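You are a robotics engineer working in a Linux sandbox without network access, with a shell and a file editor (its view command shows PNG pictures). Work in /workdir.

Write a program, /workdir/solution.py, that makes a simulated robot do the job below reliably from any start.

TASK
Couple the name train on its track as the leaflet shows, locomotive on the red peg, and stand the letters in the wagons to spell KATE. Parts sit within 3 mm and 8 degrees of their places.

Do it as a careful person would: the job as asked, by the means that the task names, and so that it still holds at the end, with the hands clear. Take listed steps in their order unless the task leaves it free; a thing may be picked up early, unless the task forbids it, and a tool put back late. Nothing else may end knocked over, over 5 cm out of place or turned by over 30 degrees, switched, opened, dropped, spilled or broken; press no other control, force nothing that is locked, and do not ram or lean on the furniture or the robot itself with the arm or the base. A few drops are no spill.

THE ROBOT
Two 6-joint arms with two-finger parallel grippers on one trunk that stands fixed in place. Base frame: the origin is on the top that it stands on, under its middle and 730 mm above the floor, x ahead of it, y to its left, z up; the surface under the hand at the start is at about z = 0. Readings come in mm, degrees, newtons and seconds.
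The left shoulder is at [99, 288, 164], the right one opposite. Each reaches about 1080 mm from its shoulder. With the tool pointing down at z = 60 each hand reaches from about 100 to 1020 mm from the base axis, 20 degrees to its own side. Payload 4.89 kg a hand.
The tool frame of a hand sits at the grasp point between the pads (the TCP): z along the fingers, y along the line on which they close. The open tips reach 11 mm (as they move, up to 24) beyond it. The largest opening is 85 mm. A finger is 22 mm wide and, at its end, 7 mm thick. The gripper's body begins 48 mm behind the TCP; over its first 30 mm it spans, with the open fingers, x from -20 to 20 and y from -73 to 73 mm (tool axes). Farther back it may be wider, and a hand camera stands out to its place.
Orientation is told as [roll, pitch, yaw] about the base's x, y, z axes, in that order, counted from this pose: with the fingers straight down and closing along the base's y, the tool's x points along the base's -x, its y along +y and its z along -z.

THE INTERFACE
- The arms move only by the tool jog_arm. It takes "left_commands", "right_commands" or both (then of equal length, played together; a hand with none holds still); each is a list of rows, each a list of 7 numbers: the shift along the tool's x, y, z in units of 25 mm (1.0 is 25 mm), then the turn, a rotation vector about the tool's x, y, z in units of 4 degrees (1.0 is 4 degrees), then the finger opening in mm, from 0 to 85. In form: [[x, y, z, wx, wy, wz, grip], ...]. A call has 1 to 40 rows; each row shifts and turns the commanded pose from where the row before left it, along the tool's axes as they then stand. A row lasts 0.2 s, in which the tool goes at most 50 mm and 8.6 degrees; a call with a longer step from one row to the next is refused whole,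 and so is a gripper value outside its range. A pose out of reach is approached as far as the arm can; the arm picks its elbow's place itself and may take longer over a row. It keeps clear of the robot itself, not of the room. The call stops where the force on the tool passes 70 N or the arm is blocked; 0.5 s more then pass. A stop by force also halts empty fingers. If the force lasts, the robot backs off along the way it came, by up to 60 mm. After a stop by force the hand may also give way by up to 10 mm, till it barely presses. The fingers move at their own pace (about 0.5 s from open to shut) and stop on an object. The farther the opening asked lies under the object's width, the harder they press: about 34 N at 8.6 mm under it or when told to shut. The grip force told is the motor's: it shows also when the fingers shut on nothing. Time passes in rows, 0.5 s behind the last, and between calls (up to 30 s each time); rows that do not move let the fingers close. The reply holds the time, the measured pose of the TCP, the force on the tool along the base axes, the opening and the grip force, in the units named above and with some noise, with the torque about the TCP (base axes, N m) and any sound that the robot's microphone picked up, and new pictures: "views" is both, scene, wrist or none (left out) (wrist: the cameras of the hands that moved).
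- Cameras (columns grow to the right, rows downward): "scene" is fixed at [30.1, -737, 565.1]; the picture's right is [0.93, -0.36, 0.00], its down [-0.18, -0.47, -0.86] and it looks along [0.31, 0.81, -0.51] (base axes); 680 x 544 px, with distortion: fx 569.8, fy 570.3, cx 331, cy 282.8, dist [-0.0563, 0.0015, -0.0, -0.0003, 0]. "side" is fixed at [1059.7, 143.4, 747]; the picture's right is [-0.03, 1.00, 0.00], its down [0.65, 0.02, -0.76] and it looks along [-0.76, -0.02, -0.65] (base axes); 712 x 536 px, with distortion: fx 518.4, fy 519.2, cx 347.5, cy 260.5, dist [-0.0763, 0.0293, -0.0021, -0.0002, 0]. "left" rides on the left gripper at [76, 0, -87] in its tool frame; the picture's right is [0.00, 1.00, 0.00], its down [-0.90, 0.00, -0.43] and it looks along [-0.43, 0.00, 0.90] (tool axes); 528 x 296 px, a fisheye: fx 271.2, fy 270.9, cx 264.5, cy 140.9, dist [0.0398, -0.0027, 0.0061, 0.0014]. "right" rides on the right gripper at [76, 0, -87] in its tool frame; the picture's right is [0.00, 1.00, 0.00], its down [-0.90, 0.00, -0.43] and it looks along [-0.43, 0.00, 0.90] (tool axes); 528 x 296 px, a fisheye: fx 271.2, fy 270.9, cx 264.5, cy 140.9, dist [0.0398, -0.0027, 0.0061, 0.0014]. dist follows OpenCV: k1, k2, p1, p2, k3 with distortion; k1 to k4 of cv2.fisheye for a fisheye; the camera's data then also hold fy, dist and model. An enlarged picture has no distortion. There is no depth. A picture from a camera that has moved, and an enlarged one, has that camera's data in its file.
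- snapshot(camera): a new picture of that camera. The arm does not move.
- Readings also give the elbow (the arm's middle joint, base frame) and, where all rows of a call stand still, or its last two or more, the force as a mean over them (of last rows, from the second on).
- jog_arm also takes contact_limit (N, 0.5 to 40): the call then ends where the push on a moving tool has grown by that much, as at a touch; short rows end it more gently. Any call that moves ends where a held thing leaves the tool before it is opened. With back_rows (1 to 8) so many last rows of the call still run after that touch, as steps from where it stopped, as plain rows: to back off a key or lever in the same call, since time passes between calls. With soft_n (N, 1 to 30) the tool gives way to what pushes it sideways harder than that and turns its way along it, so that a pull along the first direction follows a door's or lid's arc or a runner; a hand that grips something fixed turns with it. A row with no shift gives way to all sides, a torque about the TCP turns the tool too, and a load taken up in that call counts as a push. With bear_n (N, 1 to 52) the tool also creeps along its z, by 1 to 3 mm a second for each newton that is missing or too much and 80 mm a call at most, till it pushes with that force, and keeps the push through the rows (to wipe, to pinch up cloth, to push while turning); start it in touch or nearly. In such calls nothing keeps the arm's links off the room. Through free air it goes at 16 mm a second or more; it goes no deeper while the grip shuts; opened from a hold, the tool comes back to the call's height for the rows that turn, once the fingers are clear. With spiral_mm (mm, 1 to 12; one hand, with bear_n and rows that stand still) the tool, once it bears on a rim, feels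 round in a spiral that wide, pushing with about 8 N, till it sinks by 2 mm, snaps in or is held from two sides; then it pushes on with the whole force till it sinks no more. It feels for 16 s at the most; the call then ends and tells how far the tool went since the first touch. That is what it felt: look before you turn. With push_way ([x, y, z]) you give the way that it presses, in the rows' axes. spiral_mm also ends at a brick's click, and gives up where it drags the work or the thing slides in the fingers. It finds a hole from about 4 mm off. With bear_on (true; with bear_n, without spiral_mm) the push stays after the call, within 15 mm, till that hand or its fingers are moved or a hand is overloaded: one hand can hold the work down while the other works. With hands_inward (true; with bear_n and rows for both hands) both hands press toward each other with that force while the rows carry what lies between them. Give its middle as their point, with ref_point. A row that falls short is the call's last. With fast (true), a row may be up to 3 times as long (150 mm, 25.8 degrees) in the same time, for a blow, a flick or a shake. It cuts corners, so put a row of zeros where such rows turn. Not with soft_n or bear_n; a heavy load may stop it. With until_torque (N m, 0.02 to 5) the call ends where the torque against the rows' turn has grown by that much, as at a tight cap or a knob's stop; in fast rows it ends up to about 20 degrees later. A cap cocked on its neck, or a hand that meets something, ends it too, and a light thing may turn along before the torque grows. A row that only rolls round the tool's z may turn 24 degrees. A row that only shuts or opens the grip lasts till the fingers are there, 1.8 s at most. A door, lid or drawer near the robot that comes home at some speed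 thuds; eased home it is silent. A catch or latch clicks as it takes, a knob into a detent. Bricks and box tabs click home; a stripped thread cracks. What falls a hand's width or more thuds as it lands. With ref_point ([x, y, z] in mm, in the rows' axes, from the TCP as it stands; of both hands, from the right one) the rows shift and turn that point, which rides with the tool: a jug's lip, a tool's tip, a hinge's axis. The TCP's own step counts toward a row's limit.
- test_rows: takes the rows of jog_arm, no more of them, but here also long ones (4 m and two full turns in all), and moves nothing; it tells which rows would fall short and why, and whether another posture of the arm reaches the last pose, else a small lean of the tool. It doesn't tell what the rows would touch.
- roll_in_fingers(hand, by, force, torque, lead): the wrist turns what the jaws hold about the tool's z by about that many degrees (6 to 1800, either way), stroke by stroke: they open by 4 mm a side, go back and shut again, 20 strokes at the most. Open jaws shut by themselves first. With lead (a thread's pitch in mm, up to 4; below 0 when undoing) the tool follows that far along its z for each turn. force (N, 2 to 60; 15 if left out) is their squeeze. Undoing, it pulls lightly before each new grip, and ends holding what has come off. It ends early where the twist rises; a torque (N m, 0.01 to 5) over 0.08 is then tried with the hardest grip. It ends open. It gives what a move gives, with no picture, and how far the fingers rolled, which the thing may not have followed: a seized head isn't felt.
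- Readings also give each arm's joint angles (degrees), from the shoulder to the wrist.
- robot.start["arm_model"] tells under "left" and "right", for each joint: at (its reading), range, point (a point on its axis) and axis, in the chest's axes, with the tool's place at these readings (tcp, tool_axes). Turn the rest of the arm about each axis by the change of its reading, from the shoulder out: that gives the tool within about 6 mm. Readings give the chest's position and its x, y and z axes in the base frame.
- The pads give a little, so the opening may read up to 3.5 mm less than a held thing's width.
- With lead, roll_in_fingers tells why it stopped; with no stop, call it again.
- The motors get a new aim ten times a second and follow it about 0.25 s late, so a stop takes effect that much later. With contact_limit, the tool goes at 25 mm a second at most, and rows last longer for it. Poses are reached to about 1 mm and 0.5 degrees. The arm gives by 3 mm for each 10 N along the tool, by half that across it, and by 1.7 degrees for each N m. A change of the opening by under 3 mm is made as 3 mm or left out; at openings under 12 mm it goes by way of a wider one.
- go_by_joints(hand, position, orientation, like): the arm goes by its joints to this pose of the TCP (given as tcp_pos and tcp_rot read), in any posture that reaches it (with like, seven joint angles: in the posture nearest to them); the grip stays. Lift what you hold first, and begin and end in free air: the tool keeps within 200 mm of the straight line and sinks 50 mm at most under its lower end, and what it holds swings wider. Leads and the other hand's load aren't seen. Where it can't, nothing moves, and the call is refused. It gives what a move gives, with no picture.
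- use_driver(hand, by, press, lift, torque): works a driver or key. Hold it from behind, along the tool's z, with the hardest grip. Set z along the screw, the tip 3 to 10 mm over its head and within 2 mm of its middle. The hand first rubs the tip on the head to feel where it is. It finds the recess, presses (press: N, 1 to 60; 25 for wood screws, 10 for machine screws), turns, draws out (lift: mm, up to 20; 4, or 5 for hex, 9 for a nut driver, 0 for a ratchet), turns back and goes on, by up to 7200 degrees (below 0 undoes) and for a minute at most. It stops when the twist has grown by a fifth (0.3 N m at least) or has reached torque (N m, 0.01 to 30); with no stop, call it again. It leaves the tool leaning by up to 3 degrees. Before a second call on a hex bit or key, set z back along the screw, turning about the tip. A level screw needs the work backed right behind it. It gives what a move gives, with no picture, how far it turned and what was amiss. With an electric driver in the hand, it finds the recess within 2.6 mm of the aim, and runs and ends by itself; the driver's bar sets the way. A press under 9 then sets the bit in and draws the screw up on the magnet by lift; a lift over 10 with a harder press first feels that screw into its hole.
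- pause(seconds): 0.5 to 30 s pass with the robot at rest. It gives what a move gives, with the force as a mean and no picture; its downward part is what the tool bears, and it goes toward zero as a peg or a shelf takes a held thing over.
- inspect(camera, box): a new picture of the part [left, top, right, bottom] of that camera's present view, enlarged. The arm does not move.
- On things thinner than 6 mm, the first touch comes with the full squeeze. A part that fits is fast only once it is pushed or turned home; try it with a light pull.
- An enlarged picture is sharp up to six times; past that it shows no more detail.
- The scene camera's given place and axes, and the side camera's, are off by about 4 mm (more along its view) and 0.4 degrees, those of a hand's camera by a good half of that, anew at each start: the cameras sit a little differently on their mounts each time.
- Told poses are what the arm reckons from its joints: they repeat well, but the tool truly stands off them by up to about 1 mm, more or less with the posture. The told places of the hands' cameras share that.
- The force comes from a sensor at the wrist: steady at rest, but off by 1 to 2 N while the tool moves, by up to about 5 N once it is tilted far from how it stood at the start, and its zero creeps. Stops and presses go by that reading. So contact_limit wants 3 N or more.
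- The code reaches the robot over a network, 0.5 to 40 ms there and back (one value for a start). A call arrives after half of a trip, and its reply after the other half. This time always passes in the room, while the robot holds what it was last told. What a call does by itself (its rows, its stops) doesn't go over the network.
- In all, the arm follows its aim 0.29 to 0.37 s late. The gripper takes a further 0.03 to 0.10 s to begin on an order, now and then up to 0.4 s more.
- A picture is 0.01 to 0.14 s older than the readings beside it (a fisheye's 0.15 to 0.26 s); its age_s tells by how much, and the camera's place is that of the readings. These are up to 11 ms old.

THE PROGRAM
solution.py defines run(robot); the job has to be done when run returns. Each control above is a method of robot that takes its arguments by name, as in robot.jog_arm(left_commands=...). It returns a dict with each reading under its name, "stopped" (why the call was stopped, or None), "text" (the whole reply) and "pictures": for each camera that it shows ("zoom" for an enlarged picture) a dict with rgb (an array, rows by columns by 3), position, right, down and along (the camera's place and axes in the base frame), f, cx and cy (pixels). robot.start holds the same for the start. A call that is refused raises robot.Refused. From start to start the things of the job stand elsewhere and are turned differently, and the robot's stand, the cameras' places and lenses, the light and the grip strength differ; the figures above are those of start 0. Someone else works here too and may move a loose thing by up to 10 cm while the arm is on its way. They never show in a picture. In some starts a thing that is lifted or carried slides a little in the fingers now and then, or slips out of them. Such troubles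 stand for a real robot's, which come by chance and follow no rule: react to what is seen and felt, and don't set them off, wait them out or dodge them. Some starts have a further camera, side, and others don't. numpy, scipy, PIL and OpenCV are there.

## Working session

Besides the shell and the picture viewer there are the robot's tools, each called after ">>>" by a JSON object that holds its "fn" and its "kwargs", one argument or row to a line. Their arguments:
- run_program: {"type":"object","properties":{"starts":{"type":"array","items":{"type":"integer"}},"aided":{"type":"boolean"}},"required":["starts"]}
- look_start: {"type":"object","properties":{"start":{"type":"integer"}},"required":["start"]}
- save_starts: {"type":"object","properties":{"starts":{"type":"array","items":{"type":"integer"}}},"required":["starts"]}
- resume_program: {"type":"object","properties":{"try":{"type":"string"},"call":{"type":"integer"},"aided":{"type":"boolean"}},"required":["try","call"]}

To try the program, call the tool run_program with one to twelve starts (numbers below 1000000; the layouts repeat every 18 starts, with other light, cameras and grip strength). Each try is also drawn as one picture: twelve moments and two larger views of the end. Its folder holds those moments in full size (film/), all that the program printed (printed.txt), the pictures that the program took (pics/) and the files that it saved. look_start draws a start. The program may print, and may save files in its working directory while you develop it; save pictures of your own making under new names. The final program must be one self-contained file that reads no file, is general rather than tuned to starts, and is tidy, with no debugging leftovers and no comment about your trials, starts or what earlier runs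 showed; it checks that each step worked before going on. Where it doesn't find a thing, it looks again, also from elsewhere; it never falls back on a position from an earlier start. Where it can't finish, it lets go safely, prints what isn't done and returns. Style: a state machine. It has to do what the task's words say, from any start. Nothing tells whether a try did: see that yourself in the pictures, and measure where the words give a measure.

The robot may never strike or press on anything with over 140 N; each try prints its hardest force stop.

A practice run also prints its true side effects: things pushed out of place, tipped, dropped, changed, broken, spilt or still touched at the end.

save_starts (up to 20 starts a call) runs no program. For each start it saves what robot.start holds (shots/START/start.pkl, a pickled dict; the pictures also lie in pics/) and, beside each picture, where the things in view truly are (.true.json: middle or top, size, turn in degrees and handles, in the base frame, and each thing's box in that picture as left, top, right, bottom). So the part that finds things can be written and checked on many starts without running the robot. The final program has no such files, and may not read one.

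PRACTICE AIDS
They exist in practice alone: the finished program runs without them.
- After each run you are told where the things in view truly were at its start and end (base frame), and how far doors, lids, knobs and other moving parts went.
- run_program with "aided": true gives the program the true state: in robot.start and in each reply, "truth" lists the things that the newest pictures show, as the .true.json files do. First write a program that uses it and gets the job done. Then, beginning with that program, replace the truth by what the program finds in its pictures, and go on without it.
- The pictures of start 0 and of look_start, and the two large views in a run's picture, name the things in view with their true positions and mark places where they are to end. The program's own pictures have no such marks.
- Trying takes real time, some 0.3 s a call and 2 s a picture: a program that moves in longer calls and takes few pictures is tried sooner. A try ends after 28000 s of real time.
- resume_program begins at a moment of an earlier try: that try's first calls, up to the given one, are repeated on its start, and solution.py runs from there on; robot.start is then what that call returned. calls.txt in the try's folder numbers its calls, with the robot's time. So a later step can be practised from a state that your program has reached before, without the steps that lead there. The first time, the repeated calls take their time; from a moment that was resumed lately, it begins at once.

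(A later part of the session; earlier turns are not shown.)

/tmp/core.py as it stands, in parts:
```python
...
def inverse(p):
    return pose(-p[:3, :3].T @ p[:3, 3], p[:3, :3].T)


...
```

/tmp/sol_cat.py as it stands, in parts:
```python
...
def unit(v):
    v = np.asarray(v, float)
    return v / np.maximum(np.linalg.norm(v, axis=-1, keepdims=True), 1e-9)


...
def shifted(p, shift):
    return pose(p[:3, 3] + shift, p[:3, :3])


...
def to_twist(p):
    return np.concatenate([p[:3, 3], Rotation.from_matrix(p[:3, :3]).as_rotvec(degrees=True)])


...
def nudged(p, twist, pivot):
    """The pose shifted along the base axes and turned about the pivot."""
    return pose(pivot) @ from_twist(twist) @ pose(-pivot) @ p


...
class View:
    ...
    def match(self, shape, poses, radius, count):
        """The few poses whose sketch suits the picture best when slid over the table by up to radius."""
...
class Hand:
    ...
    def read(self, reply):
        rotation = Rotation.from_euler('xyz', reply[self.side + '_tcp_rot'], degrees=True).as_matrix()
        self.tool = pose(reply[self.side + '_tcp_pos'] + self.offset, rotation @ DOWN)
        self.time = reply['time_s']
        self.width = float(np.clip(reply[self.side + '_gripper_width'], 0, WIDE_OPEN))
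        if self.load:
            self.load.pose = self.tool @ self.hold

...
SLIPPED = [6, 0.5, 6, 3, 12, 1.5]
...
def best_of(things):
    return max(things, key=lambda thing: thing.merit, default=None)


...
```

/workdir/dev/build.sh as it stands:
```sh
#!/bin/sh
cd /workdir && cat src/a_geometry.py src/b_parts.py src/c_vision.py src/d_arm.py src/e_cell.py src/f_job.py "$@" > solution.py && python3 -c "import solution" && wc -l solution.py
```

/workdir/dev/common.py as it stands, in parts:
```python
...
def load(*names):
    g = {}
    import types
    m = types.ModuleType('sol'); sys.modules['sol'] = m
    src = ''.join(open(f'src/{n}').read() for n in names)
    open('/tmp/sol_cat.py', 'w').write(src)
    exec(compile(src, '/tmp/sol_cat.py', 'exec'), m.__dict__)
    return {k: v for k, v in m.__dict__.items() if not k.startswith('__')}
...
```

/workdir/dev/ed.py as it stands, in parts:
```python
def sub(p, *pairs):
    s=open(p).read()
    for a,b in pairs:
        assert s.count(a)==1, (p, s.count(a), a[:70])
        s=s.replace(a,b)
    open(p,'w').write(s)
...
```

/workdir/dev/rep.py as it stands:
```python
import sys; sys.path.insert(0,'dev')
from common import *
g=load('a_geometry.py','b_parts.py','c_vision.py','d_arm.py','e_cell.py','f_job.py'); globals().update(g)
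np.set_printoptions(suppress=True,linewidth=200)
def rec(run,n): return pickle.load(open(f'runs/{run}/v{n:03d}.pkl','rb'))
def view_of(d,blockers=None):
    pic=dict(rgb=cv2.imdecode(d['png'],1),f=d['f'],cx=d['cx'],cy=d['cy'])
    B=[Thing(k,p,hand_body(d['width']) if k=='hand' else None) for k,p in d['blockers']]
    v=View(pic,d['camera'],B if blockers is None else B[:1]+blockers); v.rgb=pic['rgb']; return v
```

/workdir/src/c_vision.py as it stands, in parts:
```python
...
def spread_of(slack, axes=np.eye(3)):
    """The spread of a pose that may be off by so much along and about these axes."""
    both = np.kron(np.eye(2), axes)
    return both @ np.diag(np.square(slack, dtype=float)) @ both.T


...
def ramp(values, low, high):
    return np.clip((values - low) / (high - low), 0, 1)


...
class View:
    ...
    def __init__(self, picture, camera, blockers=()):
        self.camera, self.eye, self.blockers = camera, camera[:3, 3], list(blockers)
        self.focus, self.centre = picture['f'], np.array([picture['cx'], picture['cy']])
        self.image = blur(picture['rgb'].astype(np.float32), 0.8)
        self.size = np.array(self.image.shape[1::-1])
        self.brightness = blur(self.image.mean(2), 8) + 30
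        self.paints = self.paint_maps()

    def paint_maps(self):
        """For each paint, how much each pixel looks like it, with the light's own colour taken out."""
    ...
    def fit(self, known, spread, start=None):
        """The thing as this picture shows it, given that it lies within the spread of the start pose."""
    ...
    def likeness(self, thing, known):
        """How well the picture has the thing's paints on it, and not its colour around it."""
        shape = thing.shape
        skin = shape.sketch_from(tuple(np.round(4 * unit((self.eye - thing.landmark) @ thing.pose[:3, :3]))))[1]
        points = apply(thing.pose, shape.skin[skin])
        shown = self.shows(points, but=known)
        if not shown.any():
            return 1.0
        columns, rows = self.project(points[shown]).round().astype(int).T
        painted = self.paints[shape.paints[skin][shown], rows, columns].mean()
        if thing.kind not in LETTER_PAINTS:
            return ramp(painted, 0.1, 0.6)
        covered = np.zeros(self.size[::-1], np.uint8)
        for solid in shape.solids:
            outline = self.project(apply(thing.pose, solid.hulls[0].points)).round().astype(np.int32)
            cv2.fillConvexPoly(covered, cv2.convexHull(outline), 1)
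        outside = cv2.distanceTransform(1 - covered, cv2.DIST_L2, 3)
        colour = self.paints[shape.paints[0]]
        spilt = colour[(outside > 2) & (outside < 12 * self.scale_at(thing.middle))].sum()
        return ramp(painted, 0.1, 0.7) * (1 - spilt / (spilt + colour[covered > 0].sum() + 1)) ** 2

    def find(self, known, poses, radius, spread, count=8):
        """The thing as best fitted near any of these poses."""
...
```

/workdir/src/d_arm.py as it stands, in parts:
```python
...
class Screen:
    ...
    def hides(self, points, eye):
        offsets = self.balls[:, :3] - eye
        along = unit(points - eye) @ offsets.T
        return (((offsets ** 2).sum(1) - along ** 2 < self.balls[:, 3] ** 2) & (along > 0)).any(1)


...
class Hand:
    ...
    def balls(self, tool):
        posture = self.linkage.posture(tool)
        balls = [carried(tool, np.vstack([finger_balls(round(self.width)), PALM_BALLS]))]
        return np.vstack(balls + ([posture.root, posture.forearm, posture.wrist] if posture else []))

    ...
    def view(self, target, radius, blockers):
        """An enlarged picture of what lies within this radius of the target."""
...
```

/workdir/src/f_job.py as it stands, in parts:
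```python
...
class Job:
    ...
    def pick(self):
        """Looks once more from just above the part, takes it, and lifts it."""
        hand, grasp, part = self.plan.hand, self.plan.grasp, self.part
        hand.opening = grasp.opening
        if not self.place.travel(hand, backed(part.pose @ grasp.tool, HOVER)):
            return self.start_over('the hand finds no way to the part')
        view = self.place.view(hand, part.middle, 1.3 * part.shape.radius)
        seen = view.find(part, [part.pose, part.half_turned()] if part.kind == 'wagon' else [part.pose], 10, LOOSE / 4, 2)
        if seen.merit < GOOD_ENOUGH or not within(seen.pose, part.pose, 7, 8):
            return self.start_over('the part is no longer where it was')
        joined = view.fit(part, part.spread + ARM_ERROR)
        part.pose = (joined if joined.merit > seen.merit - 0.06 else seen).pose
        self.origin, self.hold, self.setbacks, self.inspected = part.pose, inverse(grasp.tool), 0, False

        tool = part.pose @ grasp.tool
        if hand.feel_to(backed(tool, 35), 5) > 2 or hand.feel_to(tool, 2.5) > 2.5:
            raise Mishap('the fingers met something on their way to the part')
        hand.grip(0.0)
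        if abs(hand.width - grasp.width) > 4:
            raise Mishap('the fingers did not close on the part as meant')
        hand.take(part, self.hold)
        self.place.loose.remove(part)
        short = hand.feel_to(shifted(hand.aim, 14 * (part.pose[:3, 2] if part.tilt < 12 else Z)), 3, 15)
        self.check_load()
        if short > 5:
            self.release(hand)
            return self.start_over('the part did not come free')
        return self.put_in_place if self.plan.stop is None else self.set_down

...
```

```bash
cd /workdir && cat > dev/slid.py <<'E'
import re,glob,sys
import numpy as np
for f in sorted(glob.glob(f'runs/{sys.argv[1]}*/trace.txt')):
    L=open(f).read().split('\n'); lows=[]
    for a,b,c in zip(L,L[1:],L[2:]):
        m=re.match(r'\[(\d+)\]\s+fit (\w+) s([\d.]+) sh([\d.]+) d \[(.*)\]',b); n=re.match(r'\[(\d+)\]\s+find (\w+) s([\d.]+) sh([\d.]+) d \[(.*)\]',c)
        if m and n and 'view' in a and m[2]==n[2]:
            s,t=float(m[3]),float(n[3])
            if t>s+0.04 and t>0.36: print(f.split('/')[1],a.split()[-1],m[2],s,t,'[',n[5],']')
            elif s<0.4: lows.append(f'{a.split()[-1]}:{m[2][0]}{s}')
    if lows: print('   low',f.split('/')[1],*lows[:14])
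E
python3 dev/slid.py 009; grep -c "left the tool" runs/00[89]*/trace.txt
```

```text
009_start20 23 locomotive 0.58 0.63 [ -0.64  0.08  0.77  0.16  0.35 -0.01 ]
009_start20 39 wagon 0.42 0.72 [  0.18  0.01 -3.35  0.16  0.61  0.1  ]
009_start20 65 K 0.55 0.65 [  0.15 -0.05  1.02 -0.35 -0.02  0.19 ]
009_start20 71 A 0.5 0.74 [ -0.27  0.03 -0.3  -0.5   0.11  0.3  ]
009_start20 77 T 0.48 0.7 [ -0.34  0.22 -3.04 -0.02  0.51 -0.11 ]
009_start20 80 T 0.55 0.63 [  1.14  0.24  0.57  0.21 -0.75 -0.14 ]
009_start20 81 T 0.54 0.63 [  1.28 -0.06  0.82 -0.11 -0.8  -0.1  ]
009_start20 82 T 0.6 0.72 [ -2.3  -0.02 -1.22  0.05  1.52  0.08 ]
009_start20 89 E 0.53 0.62 [  0.2   0.08  0.89 -0.34  0.05 -0.26 ]
009_start22 22 locomotive 0.47 0.53 [ -0.93  0.5   1.22  0.12  0.24  0.34 ]
009_start22 40 wagon 0.34 0.57 [  0.52  0.47 -0.42  0.94 -0.46  0.17 ]
009_start22 61 wagon 0.36 0.63 [  1.46 -0.19  1.73  0.19  0.59  0.29 ]
009_start22 71 K 0.67 0.73 [ -0.69 -0.24  0.43  0.29 -0.23  0.39 ]
009_start22 79 A 0.11 0.45 [  29.6    1.1   -3.56   0.71 -35.21   0.02 ]
009_start22 80 A 0.41 0.47 [  3.45  0.23  0.13  0.63  5.07 -0.11 ]
009_start22 97 A 0.14 0.65 [ -23.26  -0.37   7.18  -0.53  25.74  -0.01 ]
009_start22 106 T 0.7 0.79 [ -1.04 -0.26 -0.53  0.18  0.18  0.44 ]
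009_start22 108 T 0.73 0.81 [  0.9   0.31  0.55  0.37 -0.5   0.02 ]
009_start22 112 E 0.68 0.73 [ -0.   -0.23 -0.26  0.26  0.35  0.34 ]
   low 009_start22 33:w0.15 81:A0.24 89:A0.27
009_start23 33 locomotive 0.62 0.67 [  0.11 -0.37 -0.97  0.85 -0.74  0.3  ]
009_start23 47 locomotive 0.55 0.68 [ -0.19 -1.38 -0.21  0.73 -0.31  0.18 ]
009_start23 54 locomotive 0.6 0.67 [ -0.05 -0.74 -1.15  0.41 -0.55  0.12 ]
   low 009_start23 22:l0.0 24:l0.0 29:l0.0 31:l0.0 36:l0.0 38:l0.0 43:l0.0 45:l0.0 50:l0.0 52:l0.0 57:l0.0
009_start24 23 locomotive 0.37 0.42 [ -1.33  1.81  0.21  2.23  2.15  0.55 ]
009_start24 25 locomotive 0.54 0.6 [  0.21 -0.55 -0.39  0.29  0.03 -1.07 ]
009_start24 43 wagon 0.38 0.73 [  0.43 -0.15 -4.05  0.08  0.32 -0.18 ]
009_start24 60 wagon 0.4 0.67 [  0.06 -0.03 -2.08 -0.19  0.31 -0.11 ]
009_start24 67 wagon 0.4 0.68 [  0.11 -0.03 -2.66  0.04 -0.01 -0.04 ]
009_start25 53 wagon 0.3 0.64 [  0.36 -0.01 -3.7   0.04  0.52  0.01 ]
009_start25 62 K 0.59 0.67 [  0.3  -0.17  0.41 -0.08  0.02  0.56 ]
009_start25 66 A 0.72 0.77 [ -0.03 -0.09  0.46  0.19 -0.01 -0.05 ]
009_start25 72 T 0.32 0.64 [  0.27 -0.12 -2.66  0.14  0.24  0.61 ]
009_start25 75 T 0.5 0.55 [  1.24  0.    0.74  0.01 -0.8   0.06 ]
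009_start25 77 T 0.45 0.61 [ -2.29 -0.23 -0.92 -0.44  1.8  -0.41 ]
009_start25 84 E 0.6 0.66 [ -0.03 -0.06  0.11  0.3   0.14  0.6  ]
009_start26 67 A 0.61 0.66 [ -0.13 -0.19  1.   -0.72 -0.21  0.44 ]
009_start26 74 T 0.58 0.67 [ -0.    0.03  0.02 -0.08  0.03 -0.33 ]
009_start26 79 E 0.57 0.74 [  1.84  0.08  1.27 -0.26 -0.98 -0.24 ]
009_start27 39 wagon 0.36 0.65 [ -0.04 -0.16 -3.63  1.17  0.72 -0.04 ]
009_start27 47 wagon 0.42 0.67 [ -0.75  0.24 -3.02  1.08 -0.3   0.08 ]
009_start28 37 wagon 0.62 0.68 [  0.38 -0.01 -0.82  0.38 -0.32 -0.11 ]
009_start28 46 wagon 0.55 0.65 [  0.67 -0.37 -0.99 -0.56 -0.23 -0.15 ]
009_start28 55 wagon 0.58 0.69 [  0.25  1.09 -0.84 -0.3  -0.04  0.36 ]
009_start28 65 K 0.64 0.73 [  1.82  0.28  0.75 -0.28 -0.49 -0.39 ]
009_start28 71 A 0.37 0.6 [  0.46 -0.17 -3.71 -0.23 -3.14  0.08 ]
009_start28 79 T 0.53 0.7 [ -0.51  0.36 -1.25 -0.22  0.31 -0.7  ]
009_start28 81 T 0.61 0.66 [  0.8   0.25  0.35  0.27 -0.6  -0.01 ]
009_start28 85 E 0.55 0.66 [ -0.12  0.36  1.24 -0.28  0.25 -0.55 ]
009_start29 46 wagon 0.68 0.73 [  0.3   0.03 -0.64  0.23 -0.22 -0.04 ]
009_start29 59 K 0.52 0.63 [ -0.63  0.17 -1.29 -0.06  0.05 -0.26 ]
009_start29 76 T 0.62 0.68 [ -0.13  0.28 -0.49  0.27 -0.21 -0.14 ]
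009_start29 82 E 0.58 0.64 [  0.04  0.02  0.05 -0.04  0.   -0.15 ]
009_start30 50 wagon 0.62 0.7 [  0.62  0.01 -1.03  0.1  -0.4  -0.12 ]
009_start30 58 K 0.54 0.6 [ -0.45  0.19  0.1  -0.41 -0.03 -0.69 ]
009_start30 69 A 0.59 0.67 [  6.2  -0.72  4.26 -0.1  -2.96  0.31 ]
009_start30 70 A 0.52 0.6 [  4.54 -0.06  3.25  0.62 -1.57 -0.44 ]
009_start30 71 A 0.48 0.66 [ -7.45 -0.04 -3.77 -0.6   3.93  0.52 ]
009_start30 73 A 0.6 0.71 [ -0.61  0.55 -1.67 -0.16 -0.95  0.15 ]
009_start30 81 T 0.58 0.74 [ -0.21  0.05 -0.16 -0.21  0.11 -0.75 ]
009_start30 82 T 0.55 0.64 [ -0.06  0.5  -0.15  0.55 -0.05 -0.16 ]
009_start30 86 E 0.51 0.66 [ -0.75  0.41 -0.45 -0.31  0.53 -0.78 ]
009_start31 51 wagon 0.68 0.74 [ -0.25  0.33 -0.8   0.97  0.31  0.11 ]
009_start31 65 A 0.49 0.75 [ -0.26 -0.2   0.54  0.35 -0.18  0.62 ]
009_start31 74 T 0.57 0.65 [ -0.24  0.07 -0.38  0.23 -0.02  0.45 ]
009_start31 80 E 0.47 0.69 [ -0.63 -0.07 -1.    0.67  0.33  0.2  ]
runs/008_start0/trace.txt:0
runs/008_start1/trace.txt:0
runs/008_start15/trace.txt:0
runs/008_start3/trace.txt:0
runs/009_start20/trace.txt:0
runs/009_start22/trace.txt:0
runs/009_start23/trace.txt:0
runs/009_start24/trace.txt:2
runs/009_start25/trace.txt:0
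runs/009_start26/trace.txt:0
runs/009_start27/trace.txt:1
runs/009_start28/trace.txt:0
runs/009_start29/trace.txt:0
runs/009_start30/trace.txt:0
runs/009_start31/trace.txt:0
runs/009_start32/trace.txt:0
```

```bash
cd /workdir && cat dev/ed.py && python3 - <<'E'
import sys; sys.path.insert(0,'dev')
from ed import *
sub('src/d_arm.py',("""        along = unit(points - eye) @ offsets.T
        return (((offsets ** 2).sum(1) - along ** 2 < self.balls[:, 3] ** 2) & (along > 0)).any(1)
""","""        along = (unit(points - eye) @ offsets.T).clip(0, np.linalg.norm(points - eye, axis=1, keepdims=True))
        nearest = unit(points - eye)[:, None] * along[..., None]
        return (np.linalg.norm(nearest - offsets, axis=2) < self.balls[:, 3]).any(1)
"""))
sub('src/c_vision.py',("""        self.paints = self.paint_maps()
""","""        self.paints = self.paint_maps()
        self.glare = ramp(np.median(self.image, axis=2), 225, 250)
"""),
("""        painted = self.paints[shape.paints[skin][shown], rows, columns].mean()
""","""        painted = np.maximum(self.paints[shape.paints[skin][shown], rows, columns], 0.7 * self.glare[rows, columns]).mean()
"""),
("""        return ramp(painted, 0.1, 0.7) * (1 - spilt / (spilt + colour[covered > 0].sum() + 1)) ** 2
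""","""        return ramp(painted, 0.1, 0.7) * (1 - spilt / (spilt + painted * covered.sum() + 1)) ** 2
"""),
('''"""How well the picture has the thing's paints on it, and not its colour around it."""''',
 '''"""How well the picture has the thing's paints (or glare) on it, and not its colour around it."""'''))
E
cat > dev/h_load.py <<'E'
from rep import *
import re,os
def carries(run):
    out=[]; prev=None
    for f in sorted(glob.glob(f'runs/{run}/v*.pkl')):
        d=pickle.load(open(f,'rb')); d['n']=int(f[-7:-4])
        if d['state']=='pick': out.append([])
        elif d['state'] in('put_in_place','set_down') and out: out[-1].append(d)
    return [c for c in out if c]
def new(view,part,tool,hold):
    axes,gripped=tool[:3,:3],tool@hold
    seen=best_of(view.fit(part,spread_of(G,axes),shifted(gripped,-depth*Z)) for depth in (0,3,6))
    poses=[nudged(gripped,np.r_[depth*axes[:,2],pitch*axes[:,1]],part.landmark) for pitch in range(-30,31,6) for depth in (0,6)]
    slid=view.find(part,poses,10,spread_of(SLIPPED,axes),5)
    return seen,slid
G=eval(sys.argv[1])
for s in sys.argv[2:]:
    for c in carries(f'009_start{s}'):
        hold=c[0]['hold']; row=[]
        for d in c[:6]:
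            v=view_of(d); part=v.blockers[-1]
            a,b=new(v,part,d['tool'],hold)
            f=lambda t:(lambda w:f'{t.merit:.2f}({w[0]:.1f},{w[2]:.1f},{w[4]:.1f})')(to_twist(inverse(d['tool']@hold)@t.pose))
            row.append(f(a)+('!'+f(b) if b.merit>a.merit+0.08 else ''))
        print(s,c[0]['n'],part.kind[:2],*row)
E
python3 dev/h_load.py "[0.8,0.5,2,1.2,1.0,1.0]" 20 22 24 25 28 30
```

```text
def sub(p, *pairs):
    s=open(p).read()
    for a,b in pairs:
        assert s.count(a)==1, (p, s.count(a), a[:70])
        s=s.replace(a,b)
    open(p,'w').write(s)
def between(p,a,b):
    s=open(p).read(); i=s.index(a); return s[i:s.index(b,i)] if b else s[i:]
20 23 lo 0.60(-0.4,0.4,0.4) 0.64(-0.4,0.5,0.4) 0.62(-0.4,0.5,0.4) 0.63(-0.4,0.5,0.4)
20 30 wa 0.70(-0.3,-0.2,-0.3) 0.72(-0.3,-0.2,-0.2) 0.70(-0.3,-0.2,-0.2) 0.68(-0.5,-0.1,0.0) 0.68(-0.4,-0.2,-0.2) 0.71(-0.1,-0.3,-0.4)
20 39 wa 0.72(0.3,-3.5,0.5) 0.71(0.3,-3.5,0.5) 0.74(0.0,-3.2,0.7) 0.73(0.3,-3.5,0.5) 0.74(0.3,-3.5,0.6) 0.68(0.3,-3.5,0.6)
20 48 wa 0.74(0.7,0.1,-0.2) 0.73(0.8,0.0,-0.3) 0.74(0.8,0.0,-0.2) 0.71(0.7,0.0,-0.2)
20 55 wa 0.63(0.3,-0.3,-0.7)
20 58 wa 0.66(0.4,-0.7,0.1) 0.74(0.5,-0.8,-0.0) 0.74(0.5,-0.8,0.1) 0.71(0.5,-0.8,0.0)
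20 65 K 0.64(0.0,0.8,-0.0) 0.65(0.1,0.9,-0.0) 0.57(0.1,0.9,-0.1)
20 71 A 0.70(-0.4,-0.7,-0.1) 0.57(-0.1,-0.2,-0.0)!0.68(0.2,0.5,0.5) 0.51(0.4,-8.5,0.2)!0.74(-3.4,-1.6,2.2)
20 77 T 0.70(-0.3,-3.0,0.5) 0.69(-0.3,-3.0,0.4) 0.62(-0.2,-3.0,0.4) 0.57(0.7,-2.4,-0.2) 0.61(-0.2,-3.0,0.4) 0.70(-0.2,-2.9,0.4)
20 89 E 0.61(0.1,0.7,0.0) 0.59(0.1,0.7,0.0) 0.56(0.2,0.8,-0.1)
22 22 lo 0.51(-0.5,0.5,0.3) 0.48(-0.5,0.7,0.2) 0.50(-0.5,0.6,0.3) 0.49(-0.5,0.5,0.2) 0.50(-0.5,0.7,0.2)
22 30 wa 0.44(1.2,0.6,-0.2) 0.54(1.2,0.6,0.0) 0.46(0.5,1.3,0.4) 0.54(1.0,0.7,0.1) 0.42(1.2,0.7,-0.1) 0.54(1.2,0.6,0.1)
22 44 wa 0.47(0.1,-0.2,-0.4) 0.46(0.4,-0.6,-0.4) 0.50(0.1,-0.2,-0.3) 0.50(0.1,-0.2,-0.3)
22 51 wa 0.52(0.2,0.5,0.2) 0.48(0.2,0.5,0.2) 0.51(0.1,0.5,0.2) 0.50(0.1,0.6,0.2) 0.55(0.1,0.6,0.2) 0.50(0.4,0.2,0.2)
22 61 wa 0.57(0.9,1.4,0.6)
22 64 wa 0.51(-0.3,-0.4,0.0) 0.49(-0.2,-0.4,0.1) 0.52(-0.2,-0.5,0.0) 0.50(-0.2,-0.4,0.0)
22 71 K 0.68(-0.4,0.8,-0.2) 0.71(-0.4,0.8,-0.2) 0.72(-0.2,0.8,-0.3)
22 79 A 0.65(0.2,-2.3,0.1) 0.53(-0.2,-1.6,-0.2) 0.52(-0.2,-1.7,-0.1) 0.56(-0.3,-1.6,-0.1) 0.76(1.4,-3.0,-0.5)
22 100 A 0.63(0.4,-0.8,0.0) 0.66(0.4,-0.8,0.0) 0.71(0.5,-0.7,-0.1)
22 106 T 0.77(-0.9,-0.4,0.1) 0.69(-0.6,-0.1,0.1) 0.78(-0.0,0.1,-0.3)
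22 112 E 0.71(-0.0,-0.3,0.3) 0.73(-0.0,-0.3,0.2) 0.68(0.1,-0.3,0.2)
24 23 lo 0.50(-0.8,0.1,1.3) 0.49(-0.6,0.0,1.1)!0.59(-1.1,-0.4,2.2) 0.51(-0.7,-0.1,1.3)!0.60(-1.1,-0.3,2.2) 0.48(-0.6,0.0,1.1)!0.59(-1.1,-0.3,2.2) 0.47(-0.6,0.1,1.0)!0.60(-1.1,-0.4,2.2)
24 31 wa 0.74(0.8,-0.4,-0.3) 0.72(0.7,-0.3,-0.2) 0.69(0.8,-0.3,-0.2) 0.71(0.7,-0.4,-0.1)
24 40 wa 0.64(0.2,0.1,0.1)
24 43 wa 0.73(0.4,-4.0,0.3) 0.72(0.4,-4.0,0.3) 0.70(0.4,-4.0,0.3) 0.17(-0.1,-1.1,0.0)!0.53(-0.9,-14.6,-0.1)
24 52 wa 0.67(0.2,-0.2,-0.1) 0.67(0.2,-0.1,-0.2) 0.66(0.2,-2.2,0.2)
24 63 wa 0.68(0.0,-0.4,-0.3) 0.68(0.0,-2.9,-0.2) 0.65(-0.0,-2.8,-0.1)
24 74 wa 0.72(-0.1,-0.5,-0.2)
25 22 lo 0.65(0.2,-1.0,0.3) 0.66(0.2,-1.1,0.3) 0.66(0.2,-1.1,0.3) 0.66(0.1,-0.2,-0.2)
25 31 wa 0.71(-0.1,-0.4,-0.2) 0.71(-0.2,-0.3,-0.2) 0.68(-0.2,-0.4,-0.1) 0.70(-0.1,-0.4,-0.2)
25 39 wa 0.68(-0.5,-0.2,-0.1) 0.65(-0.5,-0.2,-0.0) 0.68(-0.4,-0.3,-0.2) 0.68(-0.4,-0.3,-0.0)
25 46 wa 0.63(0.0,-0.2,0.4) 0.67(0.3,-0.5,0.3) 0.70(0.3,-0.5,0.3) 0.71(0.3,-0.5,0.2)
25 53 wa 0.64(0.4,-3.8,0.4) 0.66(0.5,-3.8,0.2) 0.71(0.5,-3.8,0.3) 0.66(0.4,-3.8,0.3)
25 60 K 0.64(0.0,0.3,0.1) 0.68(0.1,0.3,0.0) 0.61(0.1,0.4,-0.0)
25 66 A 0.72(-0.1,0.2,-0.2) 0.67(-0.2,-0.2,-0.4) 0.69(0.1,0.3,-0.3)!0.80(-4.6,-2.2,2.3)
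25 72 T 0.60(0.2,-2.9,0.2) 0.61(0.1,-3.0,0.2) 0.62(0.4,-2.5,0.3) 0.49(-0.3,-4.0,-0.0) 0.56(0.4,-2.4,0.2) 0.59(0.4,-2.4,0.3)
25 84 E 0.63(-0.0,0.0,0.1) 0.59(-0.1,-0.0,0.0) 0.51(0.1,0.1,-0.1)
28 22 lo 0.62(-0.2,0.2,0.1) 0.59(-0.2,-0.0,0.1) 0.60(-0.2,-0.0,0.1) 0.60(-0.2,0.0,0.1) 0.59(-0.2,-0.0,0.2)
28 30 wa 0.68(-0.3,-0.1,-0.1) 0.69(-0.3,-0.1,-0.0) 0.66(-0.3,-0.1,-0.0) 0.67(-0.2,-0.2,-0.2)
28 37 wa 0.68(0.4,-0.9,-0.3) 0.69(0.4,-0.9,-0.3) 0.68(0.2,-0.5,-0.2) 0.69(0.4,-0.9,-0.3) 0.68(0.4,-0.9,-0.3) 0.64(0.1,-0.5,-0.2)
28 46 wa 0.65(0.6,-1.0,-0.2) 0.69(0.6,-0.9,-0.2) 0.69(0.6,-1.0,-0.2) 0.70(0.7,-1.0,-0.3) 0.70(0.6,-0.9,-0.2) 0.66(0.6,-1.0,-0.3)
28 55 wa 0.68(0.3,-0.8,-0.1)
28 58 wa 0.70(0.3,0.3,-0.1) 0.71(0.3,0.3,-0.1) 0.71(0.3,0.3,-0.1) 0.70(0.5,-0.1,-0.1)
28 65 K 0.68(-0.2,-0.5,0.6) 0.69(-0.1,-0.5,0.5) 0.62(0.1,-0.4,0.4)
28 71 A 0.60(0.4,-0.6,-0.3) 0.61(0.4,-0.7,-0.5) 0.68(0.5,-0.5,-0.4) 0.66(0.5,-0.6,-0.4) 0.72(0.4,-0.4,-0.3)
28 79 T 0.69(-0.5,-1.2,0.3) 0.66(-0.2,-0.8,0.3) 0.59(0.4,-0.7,-0.2)
28 85 E 0.63(-0.2,1.1,0.2) 0.65(-0.1,1.1,0.1) 0.59(0.0,1.2,-0.0)
30 22 lo 0.61(0.3,0.3,-0.2) 0.63(0.5,-0.3,0.1) 0.64(0.5,-0.3,0.1) 0.63(0.5,-0.3,0.1)
30 29 wa 0.70(-0.3,-0.6,-0.2) 0.71(-0.3,-0.6,-0.1) 0.66(-0.3,-0.7,-0.1) 0.69(-0.2,-0.7,-0.2)
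30 36 wa 0.72(-0.3,-0.3,-0.1) 0.72(-0.3,-0.2,-0.1) 0.71(-0.3,-0.3,-0.2) 0.68(-0.3,-0.3,-0.1)
30 43 wa 0.69(-0.4,-0.4,-0.2) 0.71(-0.4,-0.3,-0.3) 0.71(-0.4,-0.3,-0.3) 0.71(-0.3,-0.3,-0.3)
30 50 wa 0.70(0.6,-1.0,-0.3) 0.70(0.6,-1.0,-0.4) 0.73(0.6,-1.0,-0.4) 0.73(0.6,-1.1,-0.4) 0.67(0.6,-1.0,-0.3)
30 58 K 0.58(-0.5,-0.0,-0.1) 0.68(-0.3,0.3,-0.1) 0.65(-0.3,0.3,-0.1) 0.65(-0.5,-0.1,-0.1) 0.72(-0.4,-0.0,-0.2)
30 66 A 0.65(-0.3,-1.0,-0.1) 0.66(-0.0,-0.4,0.1) 0.65(-0.1,-1.1,-0.4)!0.75(-3.8,-3.4,1.4) 0.67(-0.3,-1.0,-0.2) 0.68(-0.2,-0.9,-0.2) 0.71(-0.1,-0.9,-0.2)
30 80 T 0.71(-0.9,-0.4,0.2) 0.64(-0.6,0.2,0.2)!0.74(-0.9,-0.2,0.3) 0.48(0.3,0.1,-0.6)!0.57(0.9,0.9,-0.8)
30 86 E 0.63(-0.7,-0.5,0.4) 0.66(-0.5,-0.4,0.3) 0.69(-0.4,-0.3,0.3)
```

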